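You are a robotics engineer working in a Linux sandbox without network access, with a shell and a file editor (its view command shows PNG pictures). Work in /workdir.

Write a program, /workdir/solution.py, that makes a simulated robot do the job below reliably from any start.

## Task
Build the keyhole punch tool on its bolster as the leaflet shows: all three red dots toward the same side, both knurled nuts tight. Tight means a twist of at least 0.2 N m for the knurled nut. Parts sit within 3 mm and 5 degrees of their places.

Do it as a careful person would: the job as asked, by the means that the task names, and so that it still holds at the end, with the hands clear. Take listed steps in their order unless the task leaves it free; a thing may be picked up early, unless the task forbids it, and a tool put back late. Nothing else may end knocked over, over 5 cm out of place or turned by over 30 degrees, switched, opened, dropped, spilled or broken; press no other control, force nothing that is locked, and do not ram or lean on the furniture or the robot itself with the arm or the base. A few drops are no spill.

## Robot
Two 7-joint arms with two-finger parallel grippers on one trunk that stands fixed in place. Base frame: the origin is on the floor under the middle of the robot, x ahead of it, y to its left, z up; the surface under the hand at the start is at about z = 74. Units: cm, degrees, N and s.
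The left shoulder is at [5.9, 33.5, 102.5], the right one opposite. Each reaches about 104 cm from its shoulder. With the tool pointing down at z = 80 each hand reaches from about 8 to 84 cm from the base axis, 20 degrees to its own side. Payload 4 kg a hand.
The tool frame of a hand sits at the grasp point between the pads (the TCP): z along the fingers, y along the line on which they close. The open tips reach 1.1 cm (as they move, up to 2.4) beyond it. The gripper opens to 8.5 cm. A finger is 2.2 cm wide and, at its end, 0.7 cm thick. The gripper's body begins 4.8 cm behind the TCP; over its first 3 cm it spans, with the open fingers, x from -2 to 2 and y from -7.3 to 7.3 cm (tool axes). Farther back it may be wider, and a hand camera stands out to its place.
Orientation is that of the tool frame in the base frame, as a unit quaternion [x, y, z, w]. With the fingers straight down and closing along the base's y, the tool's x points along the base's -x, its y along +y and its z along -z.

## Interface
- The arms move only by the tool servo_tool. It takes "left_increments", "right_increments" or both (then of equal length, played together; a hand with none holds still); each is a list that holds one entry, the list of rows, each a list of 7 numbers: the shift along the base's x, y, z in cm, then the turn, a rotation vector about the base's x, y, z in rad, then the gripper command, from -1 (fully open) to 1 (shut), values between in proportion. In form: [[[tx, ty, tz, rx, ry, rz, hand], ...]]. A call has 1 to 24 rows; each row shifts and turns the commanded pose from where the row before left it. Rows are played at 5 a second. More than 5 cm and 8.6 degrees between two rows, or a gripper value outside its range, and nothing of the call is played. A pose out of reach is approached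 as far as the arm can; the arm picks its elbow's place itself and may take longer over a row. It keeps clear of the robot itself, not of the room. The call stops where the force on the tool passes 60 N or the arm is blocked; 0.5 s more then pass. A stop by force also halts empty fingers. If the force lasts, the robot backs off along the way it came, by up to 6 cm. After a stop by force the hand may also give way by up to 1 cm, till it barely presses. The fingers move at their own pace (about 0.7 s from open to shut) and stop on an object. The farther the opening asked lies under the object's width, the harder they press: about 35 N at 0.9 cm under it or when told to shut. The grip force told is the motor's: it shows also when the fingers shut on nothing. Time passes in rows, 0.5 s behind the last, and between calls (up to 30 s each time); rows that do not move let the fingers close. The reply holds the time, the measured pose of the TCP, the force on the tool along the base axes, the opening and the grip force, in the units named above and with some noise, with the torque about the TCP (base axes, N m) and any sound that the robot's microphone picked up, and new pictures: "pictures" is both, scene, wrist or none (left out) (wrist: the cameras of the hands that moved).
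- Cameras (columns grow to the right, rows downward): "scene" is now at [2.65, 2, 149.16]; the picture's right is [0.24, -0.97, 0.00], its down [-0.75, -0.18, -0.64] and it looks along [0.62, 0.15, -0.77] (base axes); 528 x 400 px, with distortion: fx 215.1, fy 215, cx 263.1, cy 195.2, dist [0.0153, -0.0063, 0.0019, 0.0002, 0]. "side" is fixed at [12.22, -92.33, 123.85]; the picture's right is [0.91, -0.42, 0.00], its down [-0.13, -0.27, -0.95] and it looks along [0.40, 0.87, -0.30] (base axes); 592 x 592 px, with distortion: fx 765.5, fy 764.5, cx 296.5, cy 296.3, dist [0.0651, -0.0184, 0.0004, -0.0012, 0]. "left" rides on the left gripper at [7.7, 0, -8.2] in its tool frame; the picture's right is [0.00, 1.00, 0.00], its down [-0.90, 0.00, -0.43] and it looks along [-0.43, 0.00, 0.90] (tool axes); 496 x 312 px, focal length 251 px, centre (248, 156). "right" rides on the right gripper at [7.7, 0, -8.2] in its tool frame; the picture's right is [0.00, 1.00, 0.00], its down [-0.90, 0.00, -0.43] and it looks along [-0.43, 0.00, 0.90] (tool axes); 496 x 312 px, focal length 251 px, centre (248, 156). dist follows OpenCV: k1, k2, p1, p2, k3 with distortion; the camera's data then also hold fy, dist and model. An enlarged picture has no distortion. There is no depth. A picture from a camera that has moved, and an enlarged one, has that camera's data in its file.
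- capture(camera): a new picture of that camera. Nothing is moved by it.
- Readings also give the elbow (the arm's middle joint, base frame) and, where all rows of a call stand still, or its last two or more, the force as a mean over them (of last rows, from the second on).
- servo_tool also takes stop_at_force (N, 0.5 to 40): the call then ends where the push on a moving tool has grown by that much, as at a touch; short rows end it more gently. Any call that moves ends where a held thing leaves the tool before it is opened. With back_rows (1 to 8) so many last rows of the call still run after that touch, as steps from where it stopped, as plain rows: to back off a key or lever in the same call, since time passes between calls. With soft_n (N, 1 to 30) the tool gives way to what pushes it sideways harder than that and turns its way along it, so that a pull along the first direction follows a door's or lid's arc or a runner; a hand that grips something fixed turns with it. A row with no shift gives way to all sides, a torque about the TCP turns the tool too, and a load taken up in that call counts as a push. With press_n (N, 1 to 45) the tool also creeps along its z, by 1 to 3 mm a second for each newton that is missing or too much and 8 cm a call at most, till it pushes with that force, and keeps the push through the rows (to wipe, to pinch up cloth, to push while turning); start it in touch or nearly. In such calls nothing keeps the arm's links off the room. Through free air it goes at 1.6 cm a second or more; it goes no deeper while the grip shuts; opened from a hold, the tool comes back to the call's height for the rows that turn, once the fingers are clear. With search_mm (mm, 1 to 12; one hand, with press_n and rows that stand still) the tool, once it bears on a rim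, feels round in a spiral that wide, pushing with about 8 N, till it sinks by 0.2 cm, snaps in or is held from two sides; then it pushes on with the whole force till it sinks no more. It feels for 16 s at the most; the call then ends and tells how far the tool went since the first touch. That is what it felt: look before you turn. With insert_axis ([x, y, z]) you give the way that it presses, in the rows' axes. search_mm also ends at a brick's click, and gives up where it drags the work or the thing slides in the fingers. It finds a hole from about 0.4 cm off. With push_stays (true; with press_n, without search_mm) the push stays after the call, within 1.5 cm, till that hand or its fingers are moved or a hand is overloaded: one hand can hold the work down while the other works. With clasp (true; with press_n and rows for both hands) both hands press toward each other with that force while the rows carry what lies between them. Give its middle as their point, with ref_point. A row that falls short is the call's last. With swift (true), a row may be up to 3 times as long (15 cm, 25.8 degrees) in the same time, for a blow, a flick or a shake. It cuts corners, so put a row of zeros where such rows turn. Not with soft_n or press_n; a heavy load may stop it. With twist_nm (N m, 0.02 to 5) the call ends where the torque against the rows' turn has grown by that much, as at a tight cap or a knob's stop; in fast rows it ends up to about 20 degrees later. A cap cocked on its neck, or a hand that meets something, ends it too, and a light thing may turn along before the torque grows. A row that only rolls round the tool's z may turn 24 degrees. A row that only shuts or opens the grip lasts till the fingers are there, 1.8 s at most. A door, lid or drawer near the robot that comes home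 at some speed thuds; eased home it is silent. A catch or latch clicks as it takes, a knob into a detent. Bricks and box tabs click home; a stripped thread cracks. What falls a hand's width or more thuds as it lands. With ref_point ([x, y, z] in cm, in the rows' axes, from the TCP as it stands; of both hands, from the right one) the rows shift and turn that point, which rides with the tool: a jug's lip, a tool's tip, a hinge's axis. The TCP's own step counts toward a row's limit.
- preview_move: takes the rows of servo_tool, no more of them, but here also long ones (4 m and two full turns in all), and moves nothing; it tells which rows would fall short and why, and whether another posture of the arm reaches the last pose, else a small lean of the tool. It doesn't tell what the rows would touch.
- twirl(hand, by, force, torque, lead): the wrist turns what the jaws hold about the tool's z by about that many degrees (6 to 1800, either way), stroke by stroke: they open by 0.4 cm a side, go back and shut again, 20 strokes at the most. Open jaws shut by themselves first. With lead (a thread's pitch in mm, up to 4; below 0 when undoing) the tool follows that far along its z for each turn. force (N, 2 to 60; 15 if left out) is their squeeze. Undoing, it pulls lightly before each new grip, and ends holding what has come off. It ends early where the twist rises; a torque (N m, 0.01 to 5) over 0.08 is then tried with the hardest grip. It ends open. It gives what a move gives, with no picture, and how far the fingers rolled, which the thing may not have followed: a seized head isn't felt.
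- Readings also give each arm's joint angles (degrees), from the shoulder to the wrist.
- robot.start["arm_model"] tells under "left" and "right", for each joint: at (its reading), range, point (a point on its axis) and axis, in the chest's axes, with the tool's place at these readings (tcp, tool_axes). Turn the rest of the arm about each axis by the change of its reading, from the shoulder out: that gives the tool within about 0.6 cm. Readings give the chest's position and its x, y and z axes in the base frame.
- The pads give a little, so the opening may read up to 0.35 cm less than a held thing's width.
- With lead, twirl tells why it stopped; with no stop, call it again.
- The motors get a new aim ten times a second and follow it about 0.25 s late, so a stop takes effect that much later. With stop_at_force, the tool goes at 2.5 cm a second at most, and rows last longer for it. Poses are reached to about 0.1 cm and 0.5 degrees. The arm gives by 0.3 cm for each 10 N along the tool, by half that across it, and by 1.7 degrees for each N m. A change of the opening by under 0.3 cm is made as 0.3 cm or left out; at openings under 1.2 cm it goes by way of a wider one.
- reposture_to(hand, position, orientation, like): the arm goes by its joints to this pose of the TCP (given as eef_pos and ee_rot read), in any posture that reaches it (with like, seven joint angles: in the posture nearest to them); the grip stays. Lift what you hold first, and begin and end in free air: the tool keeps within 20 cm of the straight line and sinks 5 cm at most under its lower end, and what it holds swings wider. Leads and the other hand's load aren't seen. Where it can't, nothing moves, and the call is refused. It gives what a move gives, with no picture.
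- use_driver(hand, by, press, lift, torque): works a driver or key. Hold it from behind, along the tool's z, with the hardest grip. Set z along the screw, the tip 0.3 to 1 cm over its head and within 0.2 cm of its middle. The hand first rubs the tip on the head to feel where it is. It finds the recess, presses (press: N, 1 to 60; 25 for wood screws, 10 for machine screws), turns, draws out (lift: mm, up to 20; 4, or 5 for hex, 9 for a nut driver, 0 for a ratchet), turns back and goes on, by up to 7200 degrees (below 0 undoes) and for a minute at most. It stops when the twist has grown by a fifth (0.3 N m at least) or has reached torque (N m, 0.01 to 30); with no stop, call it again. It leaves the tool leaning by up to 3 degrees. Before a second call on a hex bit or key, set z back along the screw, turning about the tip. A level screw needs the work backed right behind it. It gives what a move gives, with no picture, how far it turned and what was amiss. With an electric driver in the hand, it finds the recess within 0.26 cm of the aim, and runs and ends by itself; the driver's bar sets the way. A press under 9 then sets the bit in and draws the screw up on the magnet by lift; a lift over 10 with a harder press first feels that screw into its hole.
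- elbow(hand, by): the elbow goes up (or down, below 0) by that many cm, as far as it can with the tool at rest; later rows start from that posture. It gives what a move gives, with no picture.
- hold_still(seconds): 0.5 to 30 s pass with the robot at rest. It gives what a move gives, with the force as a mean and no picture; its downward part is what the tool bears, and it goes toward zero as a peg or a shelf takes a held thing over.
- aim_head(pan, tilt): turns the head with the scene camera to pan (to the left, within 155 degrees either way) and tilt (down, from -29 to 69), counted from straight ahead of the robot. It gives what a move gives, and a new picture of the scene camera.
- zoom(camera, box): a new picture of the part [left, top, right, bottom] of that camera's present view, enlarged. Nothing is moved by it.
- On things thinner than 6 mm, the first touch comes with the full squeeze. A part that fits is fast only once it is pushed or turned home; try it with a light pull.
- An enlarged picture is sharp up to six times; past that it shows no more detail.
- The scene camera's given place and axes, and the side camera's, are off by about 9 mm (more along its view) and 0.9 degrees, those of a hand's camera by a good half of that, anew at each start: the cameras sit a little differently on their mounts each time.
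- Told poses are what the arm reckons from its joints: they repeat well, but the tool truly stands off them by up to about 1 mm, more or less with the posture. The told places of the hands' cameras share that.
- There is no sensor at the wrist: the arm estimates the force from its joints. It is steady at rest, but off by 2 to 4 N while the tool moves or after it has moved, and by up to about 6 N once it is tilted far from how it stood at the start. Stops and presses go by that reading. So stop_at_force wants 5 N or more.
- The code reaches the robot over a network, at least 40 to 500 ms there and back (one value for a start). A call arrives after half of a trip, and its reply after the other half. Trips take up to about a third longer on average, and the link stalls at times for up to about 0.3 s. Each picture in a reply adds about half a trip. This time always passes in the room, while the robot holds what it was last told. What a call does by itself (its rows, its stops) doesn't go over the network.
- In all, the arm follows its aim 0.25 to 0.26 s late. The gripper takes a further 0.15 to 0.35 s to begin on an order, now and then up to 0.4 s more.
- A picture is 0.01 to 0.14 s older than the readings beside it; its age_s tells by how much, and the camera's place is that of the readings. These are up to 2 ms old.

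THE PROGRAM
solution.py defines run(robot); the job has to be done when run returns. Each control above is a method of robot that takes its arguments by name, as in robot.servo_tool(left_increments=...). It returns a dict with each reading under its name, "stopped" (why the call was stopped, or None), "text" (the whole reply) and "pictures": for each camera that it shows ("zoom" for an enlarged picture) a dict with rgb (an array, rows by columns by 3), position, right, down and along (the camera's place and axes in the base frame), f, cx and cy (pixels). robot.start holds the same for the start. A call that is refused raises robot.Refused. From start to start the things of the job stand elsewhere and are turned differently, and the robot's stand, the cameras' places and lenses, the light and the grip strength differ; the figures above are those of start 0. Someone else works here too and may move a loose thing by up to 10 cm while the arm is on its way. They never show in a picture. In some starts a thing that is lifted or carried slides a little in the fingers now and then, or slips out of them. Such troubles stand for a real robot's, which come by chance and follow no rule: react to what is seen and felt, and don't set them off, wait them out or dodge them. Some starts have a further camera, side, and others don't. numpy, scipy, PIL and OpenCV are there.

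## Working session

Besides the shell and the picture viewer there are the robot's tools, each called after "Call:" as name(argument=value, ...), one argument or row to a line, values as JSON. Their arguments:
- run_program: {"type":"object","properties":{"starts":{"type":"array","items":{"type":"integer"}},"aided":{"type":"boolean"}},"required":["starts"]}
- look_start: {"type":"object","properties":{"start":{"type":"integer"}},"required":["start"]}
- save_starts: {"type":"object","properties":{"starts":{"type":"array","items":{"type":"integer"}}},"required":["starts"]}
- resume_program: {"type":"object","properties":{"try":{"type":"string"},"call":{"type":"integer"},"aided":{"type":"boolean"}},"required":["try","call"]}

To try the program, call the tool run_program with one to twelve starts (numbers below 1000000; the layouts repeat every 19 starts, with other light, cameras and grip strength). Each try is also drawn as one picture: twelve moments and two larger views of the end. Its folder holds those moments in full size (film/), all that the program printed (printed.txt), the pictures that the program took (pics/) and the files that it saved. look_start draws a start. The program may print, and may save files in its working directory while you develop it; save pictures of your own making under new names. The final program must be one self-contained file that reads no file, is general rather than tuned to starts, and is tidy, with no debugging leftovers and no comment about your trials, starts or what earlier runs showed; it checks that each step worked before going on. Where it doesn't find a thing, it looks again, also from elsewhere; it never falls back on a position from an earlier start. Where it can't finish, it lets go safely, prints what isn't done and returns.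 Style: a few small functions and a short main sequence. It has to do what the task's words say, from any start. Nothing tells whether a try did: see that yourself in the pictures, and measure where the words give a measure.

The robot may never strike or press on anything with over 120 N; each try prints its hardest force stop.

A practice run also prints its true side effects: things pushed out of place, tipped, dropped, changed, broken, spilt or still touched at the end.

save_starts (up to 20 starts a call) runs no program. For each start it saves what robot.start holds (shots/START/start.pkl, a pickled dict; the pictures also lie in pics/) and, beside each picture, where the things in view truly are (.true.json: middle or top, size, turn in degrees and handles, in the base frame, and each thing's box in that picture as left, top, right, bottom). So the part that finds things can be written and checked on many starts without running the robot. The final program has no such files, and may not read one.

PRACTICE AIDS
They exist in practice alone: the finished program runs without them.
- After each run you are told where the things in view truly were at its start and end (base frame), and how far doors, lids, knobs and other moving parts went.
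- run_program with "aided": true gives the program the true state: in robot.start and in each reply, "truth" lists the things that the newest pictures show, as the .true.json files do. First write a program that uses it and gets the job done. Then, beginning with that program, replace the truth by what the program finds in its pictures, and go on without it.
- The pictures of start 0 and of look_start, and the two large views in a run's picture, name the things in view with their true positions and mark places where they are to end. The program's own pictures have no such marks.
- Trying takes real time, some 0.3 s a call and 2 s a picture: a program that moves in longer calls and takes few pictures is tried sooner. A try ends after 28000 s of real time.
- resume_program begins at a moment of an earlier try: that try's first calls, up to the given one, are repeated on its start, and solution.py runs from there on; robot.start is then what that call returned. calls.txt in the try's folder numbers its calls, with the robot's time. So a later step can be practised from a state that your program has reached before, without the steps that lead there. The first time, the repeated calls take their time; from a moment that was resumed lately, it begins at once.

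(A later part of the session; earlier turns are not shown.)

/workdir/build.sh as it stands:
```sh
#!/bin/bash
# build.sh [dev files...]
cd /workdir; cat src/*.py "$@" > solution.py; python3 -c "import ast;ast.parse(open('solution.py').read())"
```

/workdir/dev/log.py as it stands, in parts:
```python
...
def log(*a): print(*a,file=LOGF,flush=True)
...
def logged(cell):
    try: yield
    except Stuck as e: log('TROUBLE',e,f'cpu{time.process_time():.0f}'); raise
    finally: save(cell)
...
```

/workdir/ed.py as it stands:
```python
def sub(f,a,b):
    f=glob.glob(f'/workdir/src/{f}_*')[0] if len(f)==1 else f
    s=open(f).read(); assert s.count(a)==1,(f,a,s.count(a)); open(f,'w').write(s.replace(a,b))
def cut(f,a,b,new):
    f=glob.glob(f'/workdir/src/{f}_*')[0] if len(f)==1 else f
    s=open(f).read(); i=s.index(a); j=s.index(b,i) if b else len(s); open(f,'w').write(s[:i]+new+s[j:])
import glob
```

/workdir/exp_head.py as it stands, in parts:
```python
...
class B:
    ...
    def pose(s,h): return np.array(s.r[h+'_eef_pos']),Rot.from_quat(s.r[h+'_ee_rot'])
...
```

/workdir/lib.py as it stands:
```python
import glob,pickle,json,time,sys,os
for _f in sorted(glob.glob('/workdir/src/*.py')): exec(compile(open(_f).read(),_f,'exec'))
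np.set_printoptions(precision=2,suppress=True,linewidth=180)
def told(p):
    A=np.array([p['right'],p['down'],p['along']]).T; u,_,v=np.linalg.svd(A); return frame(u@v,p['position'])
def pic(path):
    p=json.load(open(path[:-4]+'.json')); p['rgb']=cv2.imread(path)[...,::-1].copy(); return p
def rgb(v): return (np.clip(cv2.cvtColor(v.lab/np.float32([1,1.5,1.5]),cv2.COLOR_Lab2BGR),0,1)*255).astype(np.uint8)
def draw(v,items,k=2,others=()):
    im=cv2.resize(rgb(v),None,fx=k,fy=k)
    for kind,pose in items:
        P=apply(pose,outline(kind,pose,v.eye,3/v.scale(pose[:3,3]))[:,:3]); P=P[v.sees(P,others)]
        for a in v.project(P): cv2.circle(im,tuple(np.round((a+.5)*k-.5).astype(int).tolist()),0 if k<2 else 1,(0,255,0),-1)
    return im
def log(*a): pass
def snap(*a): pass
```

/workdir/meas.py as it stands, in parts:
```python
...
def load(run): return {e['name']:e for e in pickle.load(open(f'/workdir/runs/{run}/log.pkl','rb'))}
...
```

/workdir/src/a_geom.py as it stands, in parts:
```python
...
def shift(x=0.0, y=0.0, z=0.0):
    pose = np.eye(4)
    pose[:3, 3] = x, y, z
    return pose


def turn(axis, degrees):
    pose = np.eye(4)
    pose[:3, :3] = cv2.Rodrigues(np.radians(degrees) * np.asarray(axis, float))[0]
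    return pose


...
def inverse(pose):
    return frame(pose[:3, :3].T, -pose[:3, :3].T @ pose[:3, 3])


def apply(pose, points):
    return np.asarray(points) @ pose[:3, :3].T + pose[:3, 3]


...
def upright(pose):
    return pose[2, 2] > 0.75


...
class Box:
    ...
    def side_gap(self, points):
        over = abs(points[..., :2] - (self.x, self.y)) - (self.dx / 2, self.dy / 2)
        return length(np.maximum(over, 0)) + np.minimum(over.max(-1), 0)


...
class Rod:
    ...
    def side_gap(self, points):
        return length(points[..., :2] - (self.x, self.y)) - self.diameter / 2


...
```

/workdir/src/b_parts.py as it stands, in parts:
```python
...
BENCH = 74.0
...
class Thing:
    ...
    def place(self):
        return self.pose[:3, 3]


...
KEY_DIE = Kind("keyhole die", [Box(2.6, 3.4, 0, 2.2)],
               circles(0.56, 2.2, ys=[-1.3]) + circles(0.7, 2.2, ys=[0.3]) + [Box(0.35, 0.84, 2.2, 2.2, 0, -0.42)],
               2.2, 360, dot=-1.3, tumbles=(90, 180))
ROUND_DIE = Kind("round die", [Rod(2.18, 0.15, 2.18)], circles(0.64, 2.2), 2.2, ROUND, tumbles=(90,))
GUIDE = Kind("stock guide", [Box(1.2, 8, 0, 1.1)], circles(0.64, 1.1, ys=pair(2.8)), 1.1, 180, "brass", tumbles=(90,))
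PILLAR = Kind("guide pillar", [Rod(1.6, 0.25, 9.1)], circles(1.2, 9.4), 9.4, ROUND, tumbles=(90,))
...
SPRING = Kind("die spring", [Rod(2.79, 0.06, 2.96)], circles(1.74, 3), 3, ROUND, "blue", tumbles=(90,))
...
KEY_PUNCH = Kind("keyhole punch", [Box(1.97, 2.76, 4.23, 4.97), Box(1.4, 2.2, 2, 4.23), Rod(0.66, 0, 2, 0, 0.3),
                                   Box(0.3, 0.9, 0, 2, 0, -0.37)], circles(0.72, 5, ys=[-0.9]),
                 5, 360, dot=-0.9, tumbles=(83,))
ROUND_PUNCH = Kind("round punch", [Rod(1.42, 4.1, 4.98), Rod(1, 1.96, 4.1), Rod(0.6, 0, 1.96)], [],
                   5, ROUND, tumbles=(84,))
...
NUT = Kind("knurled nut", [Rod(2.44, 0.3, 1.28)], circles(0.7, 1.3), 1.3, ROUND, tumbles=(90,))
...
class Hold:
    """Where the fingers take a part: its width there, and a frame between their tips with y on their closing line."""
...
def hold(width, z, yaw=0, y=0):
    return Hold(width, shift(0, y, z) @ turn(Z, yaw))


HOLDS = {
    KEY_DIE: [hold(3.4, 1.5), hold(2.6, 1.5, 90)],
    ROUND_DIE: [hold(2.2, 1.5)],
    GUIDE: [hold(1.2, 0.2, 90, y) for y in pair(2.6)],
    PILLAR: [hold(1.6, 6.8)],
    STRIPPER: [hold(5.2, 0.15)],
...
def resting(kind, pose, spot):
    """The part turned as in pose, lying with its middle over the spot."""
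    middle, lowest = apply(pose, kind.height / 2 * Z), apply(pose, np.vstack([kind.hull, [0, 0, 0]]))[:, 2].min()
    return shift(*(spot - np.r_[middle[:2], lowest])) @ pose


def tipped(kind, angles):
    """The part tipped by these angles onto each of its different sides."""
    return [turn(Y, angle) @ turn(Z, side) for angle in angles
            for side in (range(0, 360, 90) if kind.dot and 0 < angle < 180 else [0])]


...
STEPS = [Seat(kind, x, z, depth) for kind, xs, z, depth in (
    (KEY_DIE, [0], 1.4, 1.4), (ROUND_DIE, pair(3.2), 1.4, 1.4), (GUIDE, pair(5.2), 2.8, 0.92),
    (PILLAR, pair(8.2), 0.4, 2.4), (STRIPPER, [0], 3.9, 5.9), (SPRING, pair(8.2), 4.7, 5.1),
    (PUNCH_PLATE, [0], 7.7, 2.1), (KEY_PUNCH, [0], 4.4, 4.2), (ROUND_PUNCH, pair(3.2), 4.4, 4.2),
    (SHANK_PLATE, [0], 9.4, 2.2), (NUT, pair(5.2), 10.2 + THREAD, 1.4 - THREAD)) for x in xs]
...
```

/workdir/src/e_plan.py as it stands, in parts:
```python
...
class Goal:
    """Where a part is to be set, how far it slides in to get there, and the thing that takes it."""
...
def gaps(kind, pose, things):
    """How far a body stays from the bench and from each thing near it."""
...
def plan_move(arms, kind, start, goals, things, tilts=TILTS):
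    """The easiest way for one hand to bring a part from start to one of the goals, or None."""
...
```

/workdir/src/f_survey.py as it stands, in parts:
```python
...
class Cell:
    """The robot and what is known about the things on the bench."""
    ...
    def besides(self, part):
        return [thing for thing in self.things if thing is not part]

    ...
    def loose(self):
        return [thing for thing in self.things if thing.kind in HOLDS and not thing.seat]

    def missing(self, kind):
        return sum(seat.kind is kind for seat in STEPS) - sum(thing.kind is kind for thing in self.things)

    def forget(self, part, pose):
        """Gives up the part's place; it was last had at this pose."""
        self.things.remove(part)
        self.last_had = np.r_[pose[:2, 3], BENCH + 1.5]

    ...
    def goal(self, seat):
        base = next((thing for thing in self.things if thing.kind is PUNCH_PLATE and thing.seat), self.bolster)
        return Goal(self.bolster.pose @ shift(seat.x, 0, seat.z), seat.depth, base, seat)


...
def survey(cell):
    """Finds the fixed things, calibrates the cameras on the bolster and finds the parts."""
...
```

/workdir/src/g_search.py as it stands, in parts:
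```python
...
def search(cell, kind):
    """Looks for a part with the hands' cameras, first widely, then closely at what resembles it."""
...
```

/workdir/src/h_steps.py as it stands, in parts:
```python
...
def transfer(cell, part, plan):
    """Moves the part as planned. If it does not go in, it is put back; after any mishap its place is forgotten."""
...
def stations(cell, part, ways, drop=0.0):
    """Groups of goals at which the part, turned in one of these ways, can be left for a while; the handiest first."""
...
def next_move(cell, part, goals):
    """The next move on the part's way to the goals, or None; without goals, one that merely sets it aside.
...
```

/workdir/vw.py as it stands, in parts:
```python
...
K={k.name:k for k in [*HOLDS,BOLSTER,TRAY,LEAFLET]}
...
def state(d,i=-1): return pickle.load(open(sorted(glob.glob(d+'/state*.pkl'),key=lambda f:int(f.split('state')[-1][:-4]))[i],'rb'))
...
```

```bash
cd /workdir && cat > dev/lay.py <<'E'

def which(cell):
    for s in range(19):
        if pickle.load(open(f'/workdir/shots/{s}/start.pkl','rb'))['left_eef_pos']==cell.robot.start['left_eef_pos']: return s
def prepare(cell):
    import os; s=which(cell); log('START',s,os.getcwd())
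    with logged(cell): survey(cell)
    todo={0:[(KEY_DIE,2),(ROUND_DIE,2),(NUT,2)],7:[(GUIDE,1),(PILLAR,1),(SPRING,1)],16:[(KEY_PUNCH,1),(ROUND_PUNCH,1),(KEY_DIE,1),(ROUND_DIE,1),(NUT,1)]}[s]
    for kind,n in todo:
        with suppress(Trouble), logged(cell):
            part=min((p for p in cell.loose() if p.kind is kind),key=lambda p:p.place[0])
            for ang in [kind.tumbles[0],180][:n]:
                goals=sum(stations(cell,part,tipped(kind,[ang]),0.4),[])
                keep=HOLDS[kind]
                if ang<180: HOLDS[kind]=[hold(8,.15)] if kind is GUIDE else [hold(keep[0].width,max(.15,keep[0].tips[2,3]-1.2))]; HOLDS[kind]=[Hold(h.width,h.tips@shift(x)) for h in HOLDS[kind] for x in (0,.5,.9)]
                plan=plan_move(cell.arms,kind,part.pose,goals,cell.besides(part)); HOLDS[kind]=keep
                if not plan: log('NOPLAN',kind.name,ang); break
                transfer(cell,part,plan)
            log('LAID',apply(part.pose,kind.height/2*Z),part.pose[2,:3],part.pose[:3,2]); cell.forget(part,part.pose@shift(3,3))
        with logged(cell):
            if cell.missing(kind): cell.things.append(search(cell,kind)); log('FOUND',cell.things[-1].pose[:3,2])
E
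cat > s6.py <<'E'
from vw import *
class R: pass
def mk(s):
    r=R(); r.start=pickle.load(open(f'shots/{s}/start.pkl','rb')); c=Cell(r)
    c.things=[Thing(K[n],p) for n,p,_ in state(f'runs/012_start{s}',0)[0]]; c.bolster,c.tray=c.things[:2]; return c
def desc(p): return None if not p else f"{'SEAT' if p.goal.seat else p.goal.pose[:2,3].round()} {p.arm.side[0]} c{p.cost:.0f} w{p.width:.1f} up{p.goal.pose[2,2]:.0f} "+'/'.join(str(round(np.degrees(np.arcsin((q@p.grasp)[2,0])))) for q in (p.start,p.goal.pose))
if __name__=='__main__':
  rng=np.random.default_rng(int(sys.argv[1]))
  for it in range(int(sys.argv[2])):
    s=rng.choice([0,1,4,7,8,9,11,13,16,17]); c=mk(s); kind=[KEY_DIE,ROUND_DIE,GUIDE,PILLAR,SPRING,KEY_PUNCH,ROUND_PUNCH,NUT][it%8]
    for seat in STEPS:
        part=[p for p in c.loose() if p.kind is seat.kind][0]
        if seat.kind is kind: break
        part.pose,part.seat=c.goal(seat).pose,seat
    while 1:
        W=tipped(kind,kind.tumbles); spot=np.r_[c.bolster.place[:2]+rng.uniform(-1,1,2)*(14,25)-(0,8),BENCH]
        if any(t.kind.solids[0].side_gap(apply(inverse(t.pose),spot))<-1 for t in(c.tray,c.bolster)): spot[2]+=2.8
        part.pose=resting(kind,turn(Z,rng.uniform(0,360))@W[rng.integers(len(W))],spot)
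        if gaps(kind,part.pose,c.besides(part)).min()>-.02: break
    out=f'{s} {kind.name} {(spot-c.bolster.place).round()} up{part.pose[2,2]:.0f}:'; t=time.time()
    for _ in range(6):
        p=next_move(c,part,[c.goal(seat)]); out+=f' | {desc(p)}'
        if not p or p.goal.seat: break
        part.pose=p.goal.pose if p.goal.base else resting(kind,p.goal.pose,[*apply(p.goal.pose,kind.height/2*Z)[:2],BENCH])
    print(out,f't{time.time()-t:.0f}',flush=True)
E
(python3 s6.py 0 16 > /tmp/a.txt 2>&1 & python3 s6.py 1 16 > /tmp/b.txt 2>&1; wait); cat /tmp/[ab].txt | sed 's/\. / /g; s/\.\]/]/g; s/  */ /g'
```

```text
16 keyhole die [ -6 -31 3] up0: | [56 27] l c4 w2.2 up0 8/8 | [64 35] l c10 w2.6 up1 -36/54 | SEAT l c1 w2.6 up1 0/0 t9
1 round die [12 -3 0] up0: | [ 44 -13] r c8 w2.2 up0 22/22 | [ 43 -21] l c11 w2.2 up1 -36/54 | SEAT l c2 w2.2 up1 0/0 t8
16 stock guide [ 1 14 -0] up0: | [43 22] l c4 w1.1 up0 0/0 | [43 21] r c11 w8.0 up1 54/-36 | SEAT l c3 w1.2 up1 0/0 t1
11 guide pillar [ 10 -31 3] up0: | [46 3] r c3 w1.6 up0 0/0 | [ 70 -21] l c10 w1.6 up1 -36/54 | SEAT r c2 w1.6 up1 7/7 t1
0 die spring [-9 10 0] up0: | [50 14] r c12 w2.8 up1 -36/54 | SEAT l c0 w2.8 up1 0/0 t1
0 keyhole punch [ -2 -32 3] up0: | None t1
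0 round punch [-10 3 0] up0: | [ 73 -20] r c11 w1.4 up1 30/-54 | SEAT r c9 w1.5 up1 30/30 t2
11 knurled nut [ 12 -15 -0] up0: | [43 0] r c4 w2.4 up0 7/7 | [43 -7] r c12 w2.4 up1 45/-45 | SEAT l c1 w2.5 up1 0/0 t7
4 keyhole die [ 11 -22 3] up0: | None t1
0 round die [-10 -10 0] up0: | [42 1] l c2 w2.2 up0 0/0 | [43 7] r c12 w2.2 up1 -36/54 | SEAT l c2 w2.2 up1 0/0 t4
13 stock guide [-11 -4 -0] up0: | [43 -7] l c2 w8.0 up0 0/0 | [ 43 -14] l c11 w8.0 up1 54/-36 | SEAT l c3 w1.2 up1 0/0 t2
4 guide pillar [ -4 -28 3] up0: | [ 71 -11] r c11 w1.6 up1 36/-54 | SEAT r c1 w1.6 up1 0/0 t0
13 die spring [-2 15 -0] up0: | [44 1] l c3 w3.0 up0 0/0 | [43 -7] l c11 w2.8 up1 -36/54 | SEAT l c0 w2.8 up1 0/0 t5
17 keyhole punch [ 6 14 0] up0: | [45 -2] l c2 w2.8 up0 0/0 | [ 74 -25] r c11 w2.8 up1 47/-36 | SEAT r c3 w2.0 up1 0/0 t12
1 round punch [12 15 0] up0: | [41 2] l c4 w1.4 up0 6/6 | [ 74 -31] l c10 w1.4 up1 -30/54 | SEAT r c4 w1.5 up1 7/7 t4
13 knurled nut [10 16 -0] up0: | [43 -0] l c3 w1.3 up0 0/0 | [43 -7] l c12 w2.4 up1 -45/45 | SEAT r c1 w2.5 up1 0/0 t4
8 keyhole die [ 1 -32 3] up0: | [43 28] r c11 w3.4 up1 -36/54 | SEAT l c2 w2.6 up1 0/0 t0
16 round die [ -1 -26 3] up0: | None t12
9 stock guide [ -8 -20 0] up0: | [43 1] r c3 w1.1 up0 0/0 | [43 0] r c11 w8.0 up1 54/-36 | SEAT l c3 w1.2 up1 0/0 t2
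0 guide pillar [-0 16 0] up0: | [40 3] l c2 w1.6 up0 0/0 | [73 -3] r c11 w1.6 up1 36/-54 | SEAT l c4 w1.6 up1 15/15 t1
4 die spring [-10 15 -0] up0: | [43 28] r c11 w2.8 up1 -36/54 | SEAT l c0 w2.8 up1 0/0 t1
4 keyhole punch [ 12 -31 3] up0: | [ 69 -22] r c10 w2.0 up1 38/-45 | SEAT r c3 w2.8 up1 0/0 t0
8 round punch [-12 -1 -0] up0: | [41 2] l c4 w1.4 up0 6/6 | [ 73 -21] l c10 w1.4 up1 -30/54 | SEAT r c5 w1.5 up1 15/15 t7
4 knurled nut [-7 9 -0] up0: | [43 7] l c13 w2.4 up1 45/-45 | SEAT l c1 w2.5 up1 0/0 t3
9 keyhole die [0 5 3] up0: | [43 -7] l c10 w3.4 up1 -36/54 | SEAT l c2 w2.6 up1 0/0 t0
16 round die [4 3 3] up0: | [56 29] l c5 w2.2 up0 0/0 | [64 35] l c10 w2.2 up1 -36/54 | SEAT l c2 w2.2 up1 0/0 t5
17 stock guide [ 13 -25 3] up0: | [43 0] r c5 w8.0 up0 7/7 | [43 0] l c11 w8.0 up1 54/-36 | SEAT l c3 w1.2 up1 0/0 t2
4 guide pillar [ 11 -12 -0] up0: | [46 10] r c3 w1.6 up0 0/0 | [ 71 -11] l c11 w1.6 up1 -36/54 | SEAT r c1 w1.6 up1 0/0 t2
16 die spring [ 5 13 -0] up0: | None t13
0 keyhole punch [ 5 -24 3] up0: | None t24
9 round punch [ 1 -23 3] up0: | [41 -2] r c4 w1.4 up0 6/6 | [ 66 -31] l c11 w1.4 up1 30/-54 | SEAT r c2 w1.5 up1 0/0 t5
0 knurled nut [ -7 -20 3] up0: | [43 -0] r c2 w2.4 up0 0/0 | [43 -7] l c12 w2.4 up1 -45/45 | SEAT l c1 w2.5 up1 0/0 t3
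```

```bash
cd /workdir && cat > s7.py <<'E'
from s6 import *
rng=np.random.default_rng(int(sys.argv[1])); bad=0; N=int(sys.argv[2])
for it in range(N):
    s=rng.choice([0,1,4,7,8,9,11,13,16,17]); c=mk(s); kind=[KEY_DIE,ROUND_DIE,GUIDE,PILLAR,SPRING,KEY_PUNCH,ROUND_PUNCH,NUT][it%8]
    for seat in STEPS:
        part=[p for p in c.loose() if p.kind is seat.kind][0]
        if seat.kind is kind: break
        part.pose,part.seat=c.goal(seat).pose,seat
    a,b=part.place.copy(),c.goal(seat).pose[:3,3]
    while 1:
        W=tipped(kind,(0,*kind.tumbles)); spot=np.r_[(a+rng.uniform()*(b-a))[:2]+rng.normal(0,3,2),BENCH]
        spot[2]=max([BENCH]+[t.place[2]+t.kind.face for t in c.things if t.kind.radius>5 and upright(t.pose) and t.kind.solids[0].side_gap(apply(inverse(t.pose),spot))<-.3])
        part.pose=resting(kind,turn(Z,rng.uniform(0,360))@W[rng.integers(len(W))],spot)
        if gaps(kind,part.pose,c.besides(part)).min()>-.02: break
    O=c.besides(part)
    if not plan_move(c.arms,kind,part.pose,[Goal(part.pose)],O):
        bad+=1; print(s,kind.name,(spot-c.bolster.place).round(),f'up{part.pose[2,2]:.0f}',[(t.kind.name,round(float(gaps(kind,part.pose,[t])[-1]),1)) for t in O if len(gaps(kind,part.pose,[t]))>1 and .03<gaps(kind,part.pose,[t])[-1]<2.5],flush=True)
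print(bad,'of',N)
E
time (python3 s7.py 0 48 > /tmp/a.txt 2>&1 & python3 s7.py 1 48 > /tmp/b.txt 2>&1; wait); cat /tmp/[ab].txt | sed 's/\. / /g; s/\.\]/]/g; s/  */ /g'
```

```text
4 die spring [ 3 -14 -0] up0 [('bolster', 1.2), ('tray', 0.1)]
4 knurled nut [ -3 -14 -0] up1 [('bolster', 2.1)]
0 keyhole die [ -6 -17 3] up0 [('die spring', 1.0), ('round die', 0.7)]
0 keyhole punch [-8 1 0] up0 [('bolster', 0.2)]
4 of 48
9 stock guide [2 4 3] up0 [('keyhole die', 2.2), ('round die', 0.1)]
8 round punch [ -5 -15 -0] up0 [('bolster', 1.8), ('tray', 0.9)]
2 of 48
real	0m14.503s
user	0m23.134s
sys	0m0.288s
```

```bash
cd /workdir
./build.sh dev/log.py dev/lay.py
```

```text
(no output)
```

Call:
run_program(
  starts=[0,7,16],
  aided=true,
)

```text
start 0: the program ran to its end; ended at 2404 s after 583 calls; force stops 0; side effects: none; picture: runs/015_start0/film.png
truly, at the start (base frame, cm): keyhole die middle [58.3, -13.9, 77.9], turned -91.0 degrees; keyhole punch middle [61.1, 14.3, 76.5], turned -141.0 degrees; stripper plate middle [63.6, 43.4, 74.4], turned -82.0 degrees; punch plate middle [75.8, 41.9, 75.9], turned -86.0 degrees; shank plate middle [81.4, 22.4, 75.9], turned -113.0 degrees; guide pillar middle [72.9, -2.6, 79.0], turned -91.0 degrees; round die middle [58.5, -2.3, 77.9], turned -91.0 degrees; stock guide middle [51.4, 37.0, 74.5], turned 137.0 degrees; die spring middle [65.7, -2.4, 78.3], turned -91.0 degrees; round punch middle [79.7, -16.1, 76.5], turned -83.0 degrees; guide pillar middle [72.8, -8.4, 79.0], turned -91.0 degrees; round die middle [58.4, -8.1, 77.9], turned -91.0 degrees; stock guide middle [51.1, 14.4, 74.5], turned 11.0 degrees; die spring middle [65.6, -8.2, 78.3], turned -91.0 degrees; round punch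 middle [85.5, 11.2, 76.5], turned -31.0 degrees; knurled nut middle [58.2, -19.7, 77.4], turned -91.0 degrees
truly, at the end (base frame, cm): keyhole die middle [68.0, 14.5, 76.5], turned -90.0 degrees; keyhole punch middle [68.0, 14.4, 80.9], turned -92.0 degrees; stripper plate middle [68.0, 14.5, 78.3], turned 89.0 degrees; punch plate middle [68.0, 14.4, 83.6], turned 88.0 degrees; shank plate middle [68.0, 14.4, 85.3], turned -92.0 degrees; guide pillar middle [68.1, 22.7, 79.1], turned -79.0 degrees; round die middle [68.0, 17.7, 76.5], turned -150.0 degrees; stock guide middle [68.0, 19.7, 77.3], turned 90.0 degrees; die spring middle [68.2, 22.7, 80.2], turned -76.0 degrees; round punch middle [67.9, 11.2, 80.9], turned -27.0 degrees; guide pillar middle [67.9, 6.3, 79.1], turned -79.0 degrees; round die middle [68.0, 11.3, 76.5], turned -149.0 degrees; stock guide middle [68.0, 9.3, 77.3], turned 90.0 degrees; die spring middle [67.8, 6.3, 80.2], turned -91.0 degrees; round punch middle [68.1, 17.6, 80.9], turned -100.0 degrees; knurled nut middle [68.2, 19.6, 84.8], turned -143.0 degrees
Stopped, as the nuts do not get tight. Not done: tightening the nuts.

start 7: the program ran to its end; ended at 1774 s after 739 calls; force stops 0; side effects: none; picture: runs/015_start7/film.png
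truly, at the start (base frame, cm): keyhole die middle [50.8, -21.8, 77.9], turned -90.0 degrees; keyhole punch middle [79.4, -1.7, 76.5], turned 80.0 degrees; stripper plate middle [51.7, 12.1, 74.4], turned 88.0 degrees; punch plate middle [45.5, 37.6, 75.9], turned 12.0 degrees; shank plate middle [63.8, 34.9, 75.9], turned -64.0 degrees; guide pillar middle [65.3, -10.4, 79.0], turned -90.0 degrees; round die middle [50.9, -10.2, 77.9], turned -90.0 degrees; stock guide middle [73.9, 3.7, 74.5], turned -175.0 degrees; die spring middle [58.1, -10.3, 78.3], turned -90.0 degrees; round punch middle [83.5, -32.4, 76.5], turned 137.0 degrees; guide pillar middle [65.2, -16.2, 79.0], turned -90.0 degrees; round die middle [50.8, -16.0, 77.9], turned -90.0 degrees; stock guide middle [44.9, -1.8, 74.5], turned 74.0 degrees; die spring middle [58.0, -16.1, 78.3], turned -90.0 degrees; round punch middle [79.8, -5.5, 76.5], turned 180.0 degrees; knurled nut middle [50.7, -27.6, 77.4], turned -90.0 degrees
truly, at the end (base frame, cm): keyhole die middle [63.0, 9.5, 76.5], turned -90.0 degrees; keyhole punch middle [63.1, 9.5, 80.9], turned -90.0 degrees; stripper plate middle [63.1, 9.5, 78.3], turned 90.0 degrees; punch plate middle [63.0, 9.5, 83.6], turned -90.0 degrees; shank plate middle [63.0, 9.5, 85.3], turned -90.0 degrees; guide pillar middle [63.0, 17.7, 79.1], turned -76.0 degrees; round die middle [63.0, 12.7, 76.5], turned -135.0 degrees; stock guide middle [63.0, 4.3, 77.3], turned -90.0 degrees; die spring middle [63.0, 1.3, 80.2], turned -90.0 degrees; round punch middle [63.1, 6.3, 80.9], turned -131.0 degrees; guide pillar middle [63.0, 1.3, 79.1], turned -168.0 degrees; round die middle [63.0, 6.4, 76.5], turned -135.0 degrees; stock guide middle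 [63.0, 14.7, 77.3], turned -90.0 degrees; die spring middle [63.0, 17.7, 80.2], turned 120.0 degrees; round punch middle [63.0, 12.7, 80.9], turned -120.0 degrees; knurled nut middle [50.7, -27.6, 77.4], turned -90.0 degrees
Stopped, as a shank plate is not to be found. Not done: fitting a shank plate, fitting a knurled nut, fitting a knurled nut, tightening the nuts.

start 16: the program crashed; ended at 342 s after 118 calls; force stops 0; side effects: press key die is still touched; picture: runs/015_start16/film.png
truly, at the start (base frame, cm): keyhole die middle [50.7, -19.0, 77.9], turned -93.0 degrees; keyhole punch middle [73.6, -19.6, 76.5], turned -123.0 degrees; stripper plate middle [49.2, 37.4, 74.4], turned -106.0 degrees; punch plate middle [72.1, 42.5, 75.9], turned -20.0 degrees; shank plate middle [70.7, 21.1, 75.9], turned 80.0 degrees; guide pillar middle [65.7, -8.1, 79.0], turned -93.0 degrees; round die middle [51.3, -7.4, 77.9], turned -93.0 degrees; stock guide middle [43.8, 19.1, 74.5], turned 77.0 degrees; die spring middle [58.5, -7.8, 78.3], turned -93.0 degrees; round punch middle [43.4, -3.4, 76.5], turned 59.0 degrees; guide pillar middle [65.4, -13.9, 79.0], turned -93.0 degrees; round die middle [51.0, -13.2, 77.9], turned -93.0 degrees; stock guide middle [46.6, 10.5, 74.5], turned -33.0 degrees; die spring middle [58.2, -13.6, 78.3], turned -93.0 degrees; round punch middle [48.6, -34.6, 76.5], turned 98.0 degrees; knurled nut middle [50.4, -24.8, 77.4], turned -93.0 degrees
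truly, at the end (base frame, cm): keyhole die middle [45.4, -9.2, 102.4], turned -64.0 degrees; keyhole punch middle [64.0, 35.1, 74.8], turned 45.0 degrees; stripper plate middle [49.2, 37.4, 74.4], turned -106.0 degrees; punch plate middle [72.1, 42.5, 75.9], turned -20.0 degrees; shank plate middle [70.7, 21.1, 75.9], turned 80.0 degrees; guide pillar middle [65.7, -8.1, 79.0], turned -93.0 degrees; round die middle [51.3, -7.4, 77.9], turned -93.0 degrees; stock guide middle [43.8, 19.1, 74.5], turned 77.0 degrees; die spring middle [58.5, -7.8, 78.3], turned -93.0 degrees; round punch middle [57.0, 28.0, 74.6], turned 137.0 degrees; guide pillar middle [65.4, -13.9, 79.0], turned -93.0 degrees; round die middle [51.0, -13.2, 77.9], turned -93.0 degrees; stock guide middle [46.6, 10.5, 74.5], turned -33.0 degrees; die spring middle [58.2, -13.6, 78.3], turned -93.0 degrees; round punch middle [48.6, -34.6, 76.5], turned 98.0 degrees; knurled nut middle [50.4, -24.8, 77.4], turned -93.0 degrees
Traceback (most recent call last):
  File "solution.py", line 1453, in run
    prepare(cell)  # DEV
    ~~~~~~~^^^^^^
  File "solution.py", line 1536, in prepare
    transfer(cell,part,plan)
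    ~~~~~~~~^^^^^^^^^^^^^^^^
  File "solution.py", line 1288, in transfer
    if not put(cell, plan.arm, part, plan.goal):
           ~~~^^^^^^^^^^^^^^^^^^^^^^^^^^^^^^^^^
  File "solution.py", line 1258, in put
    travel(arm, above(goal.pose @ inverse(arm.load.pose), goal.depth + 2), others)
    ~~~~~~^^^^^^^^^^^^^^^^^^^^^^^^^^^^^^^^^^^^^^^^^^^^^^^^^^^^^^^^^^^^^^^^^^^^^^^^
  File "solution.py", line 841, in travel
    arm.unwind()
    ~~~~~~~~~~^^
  File "solution.py", line 724, in unwind
    self.read(self.robot.reposture_to(hand=self.side, position=rest[:3, 3].tolist(), like=[-5, 10, 0, 85, 0, 85, 0],
              ~~~~~~~~~~~~~~~~~~~~~~~^^^^^^^^^^^^^^^^^^^^^^^^^^^^^^^^^^^^^^^^^^^^^^^^^^^^^^^^^^^^^^^^^^^^^^^^^^^^^^^
  File "solution.py", line 1473, in g
    try: r=f(**k)
           ~^^^^^
Refused: it found no way there; nothing moved
```

```bash
cd /workdir; ls; wc -l src/*.py dev/*.py; cat build.sh
```

```text
all_truth.txt
build.sh
ctx.sh
dev
ed.py
exp_head.py
hs.py
lib.py
m1.pkl
m1.py
m2.pkl
m2.py
m3.py
m4.py
m5.py
meas.py
mont.py
mosaic.py
pics
prev.npy
runs
s1.py
s2.py
s3.py
s4.py
s5.py
s6.py
s7.py
shots
showlog.sh
solution.py
src
src_v1
start0
t1.py
t2.py
t3.py
t4.py
t5.py
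t6.py
t7.py
t8.py
vw.py
  182 src/a_geom.py
  155 src/b_parts.py
  226 src/c_vision.py
  163 src/d_arm.py
  120 src/e_plan.py
  196 src/f_survey.py
   95 src/g_search.py
  323 src/h_steps.py
   26 dev/e1.py
   43 dev/e2.py
   20 dev/e3.py
   17 dev/e4.py
   27 dev/e5.py
   21 dev/lay.py
   58 dev/log.py
   12 dev/survey_only.py
 1684 total
#!/bin/bash
# build.sh [dev files...]
cd /workdir; cat src/*.py "$@" > solution.py; python3 -c "import ast;ast.parse(open('solution.py').read())"
```

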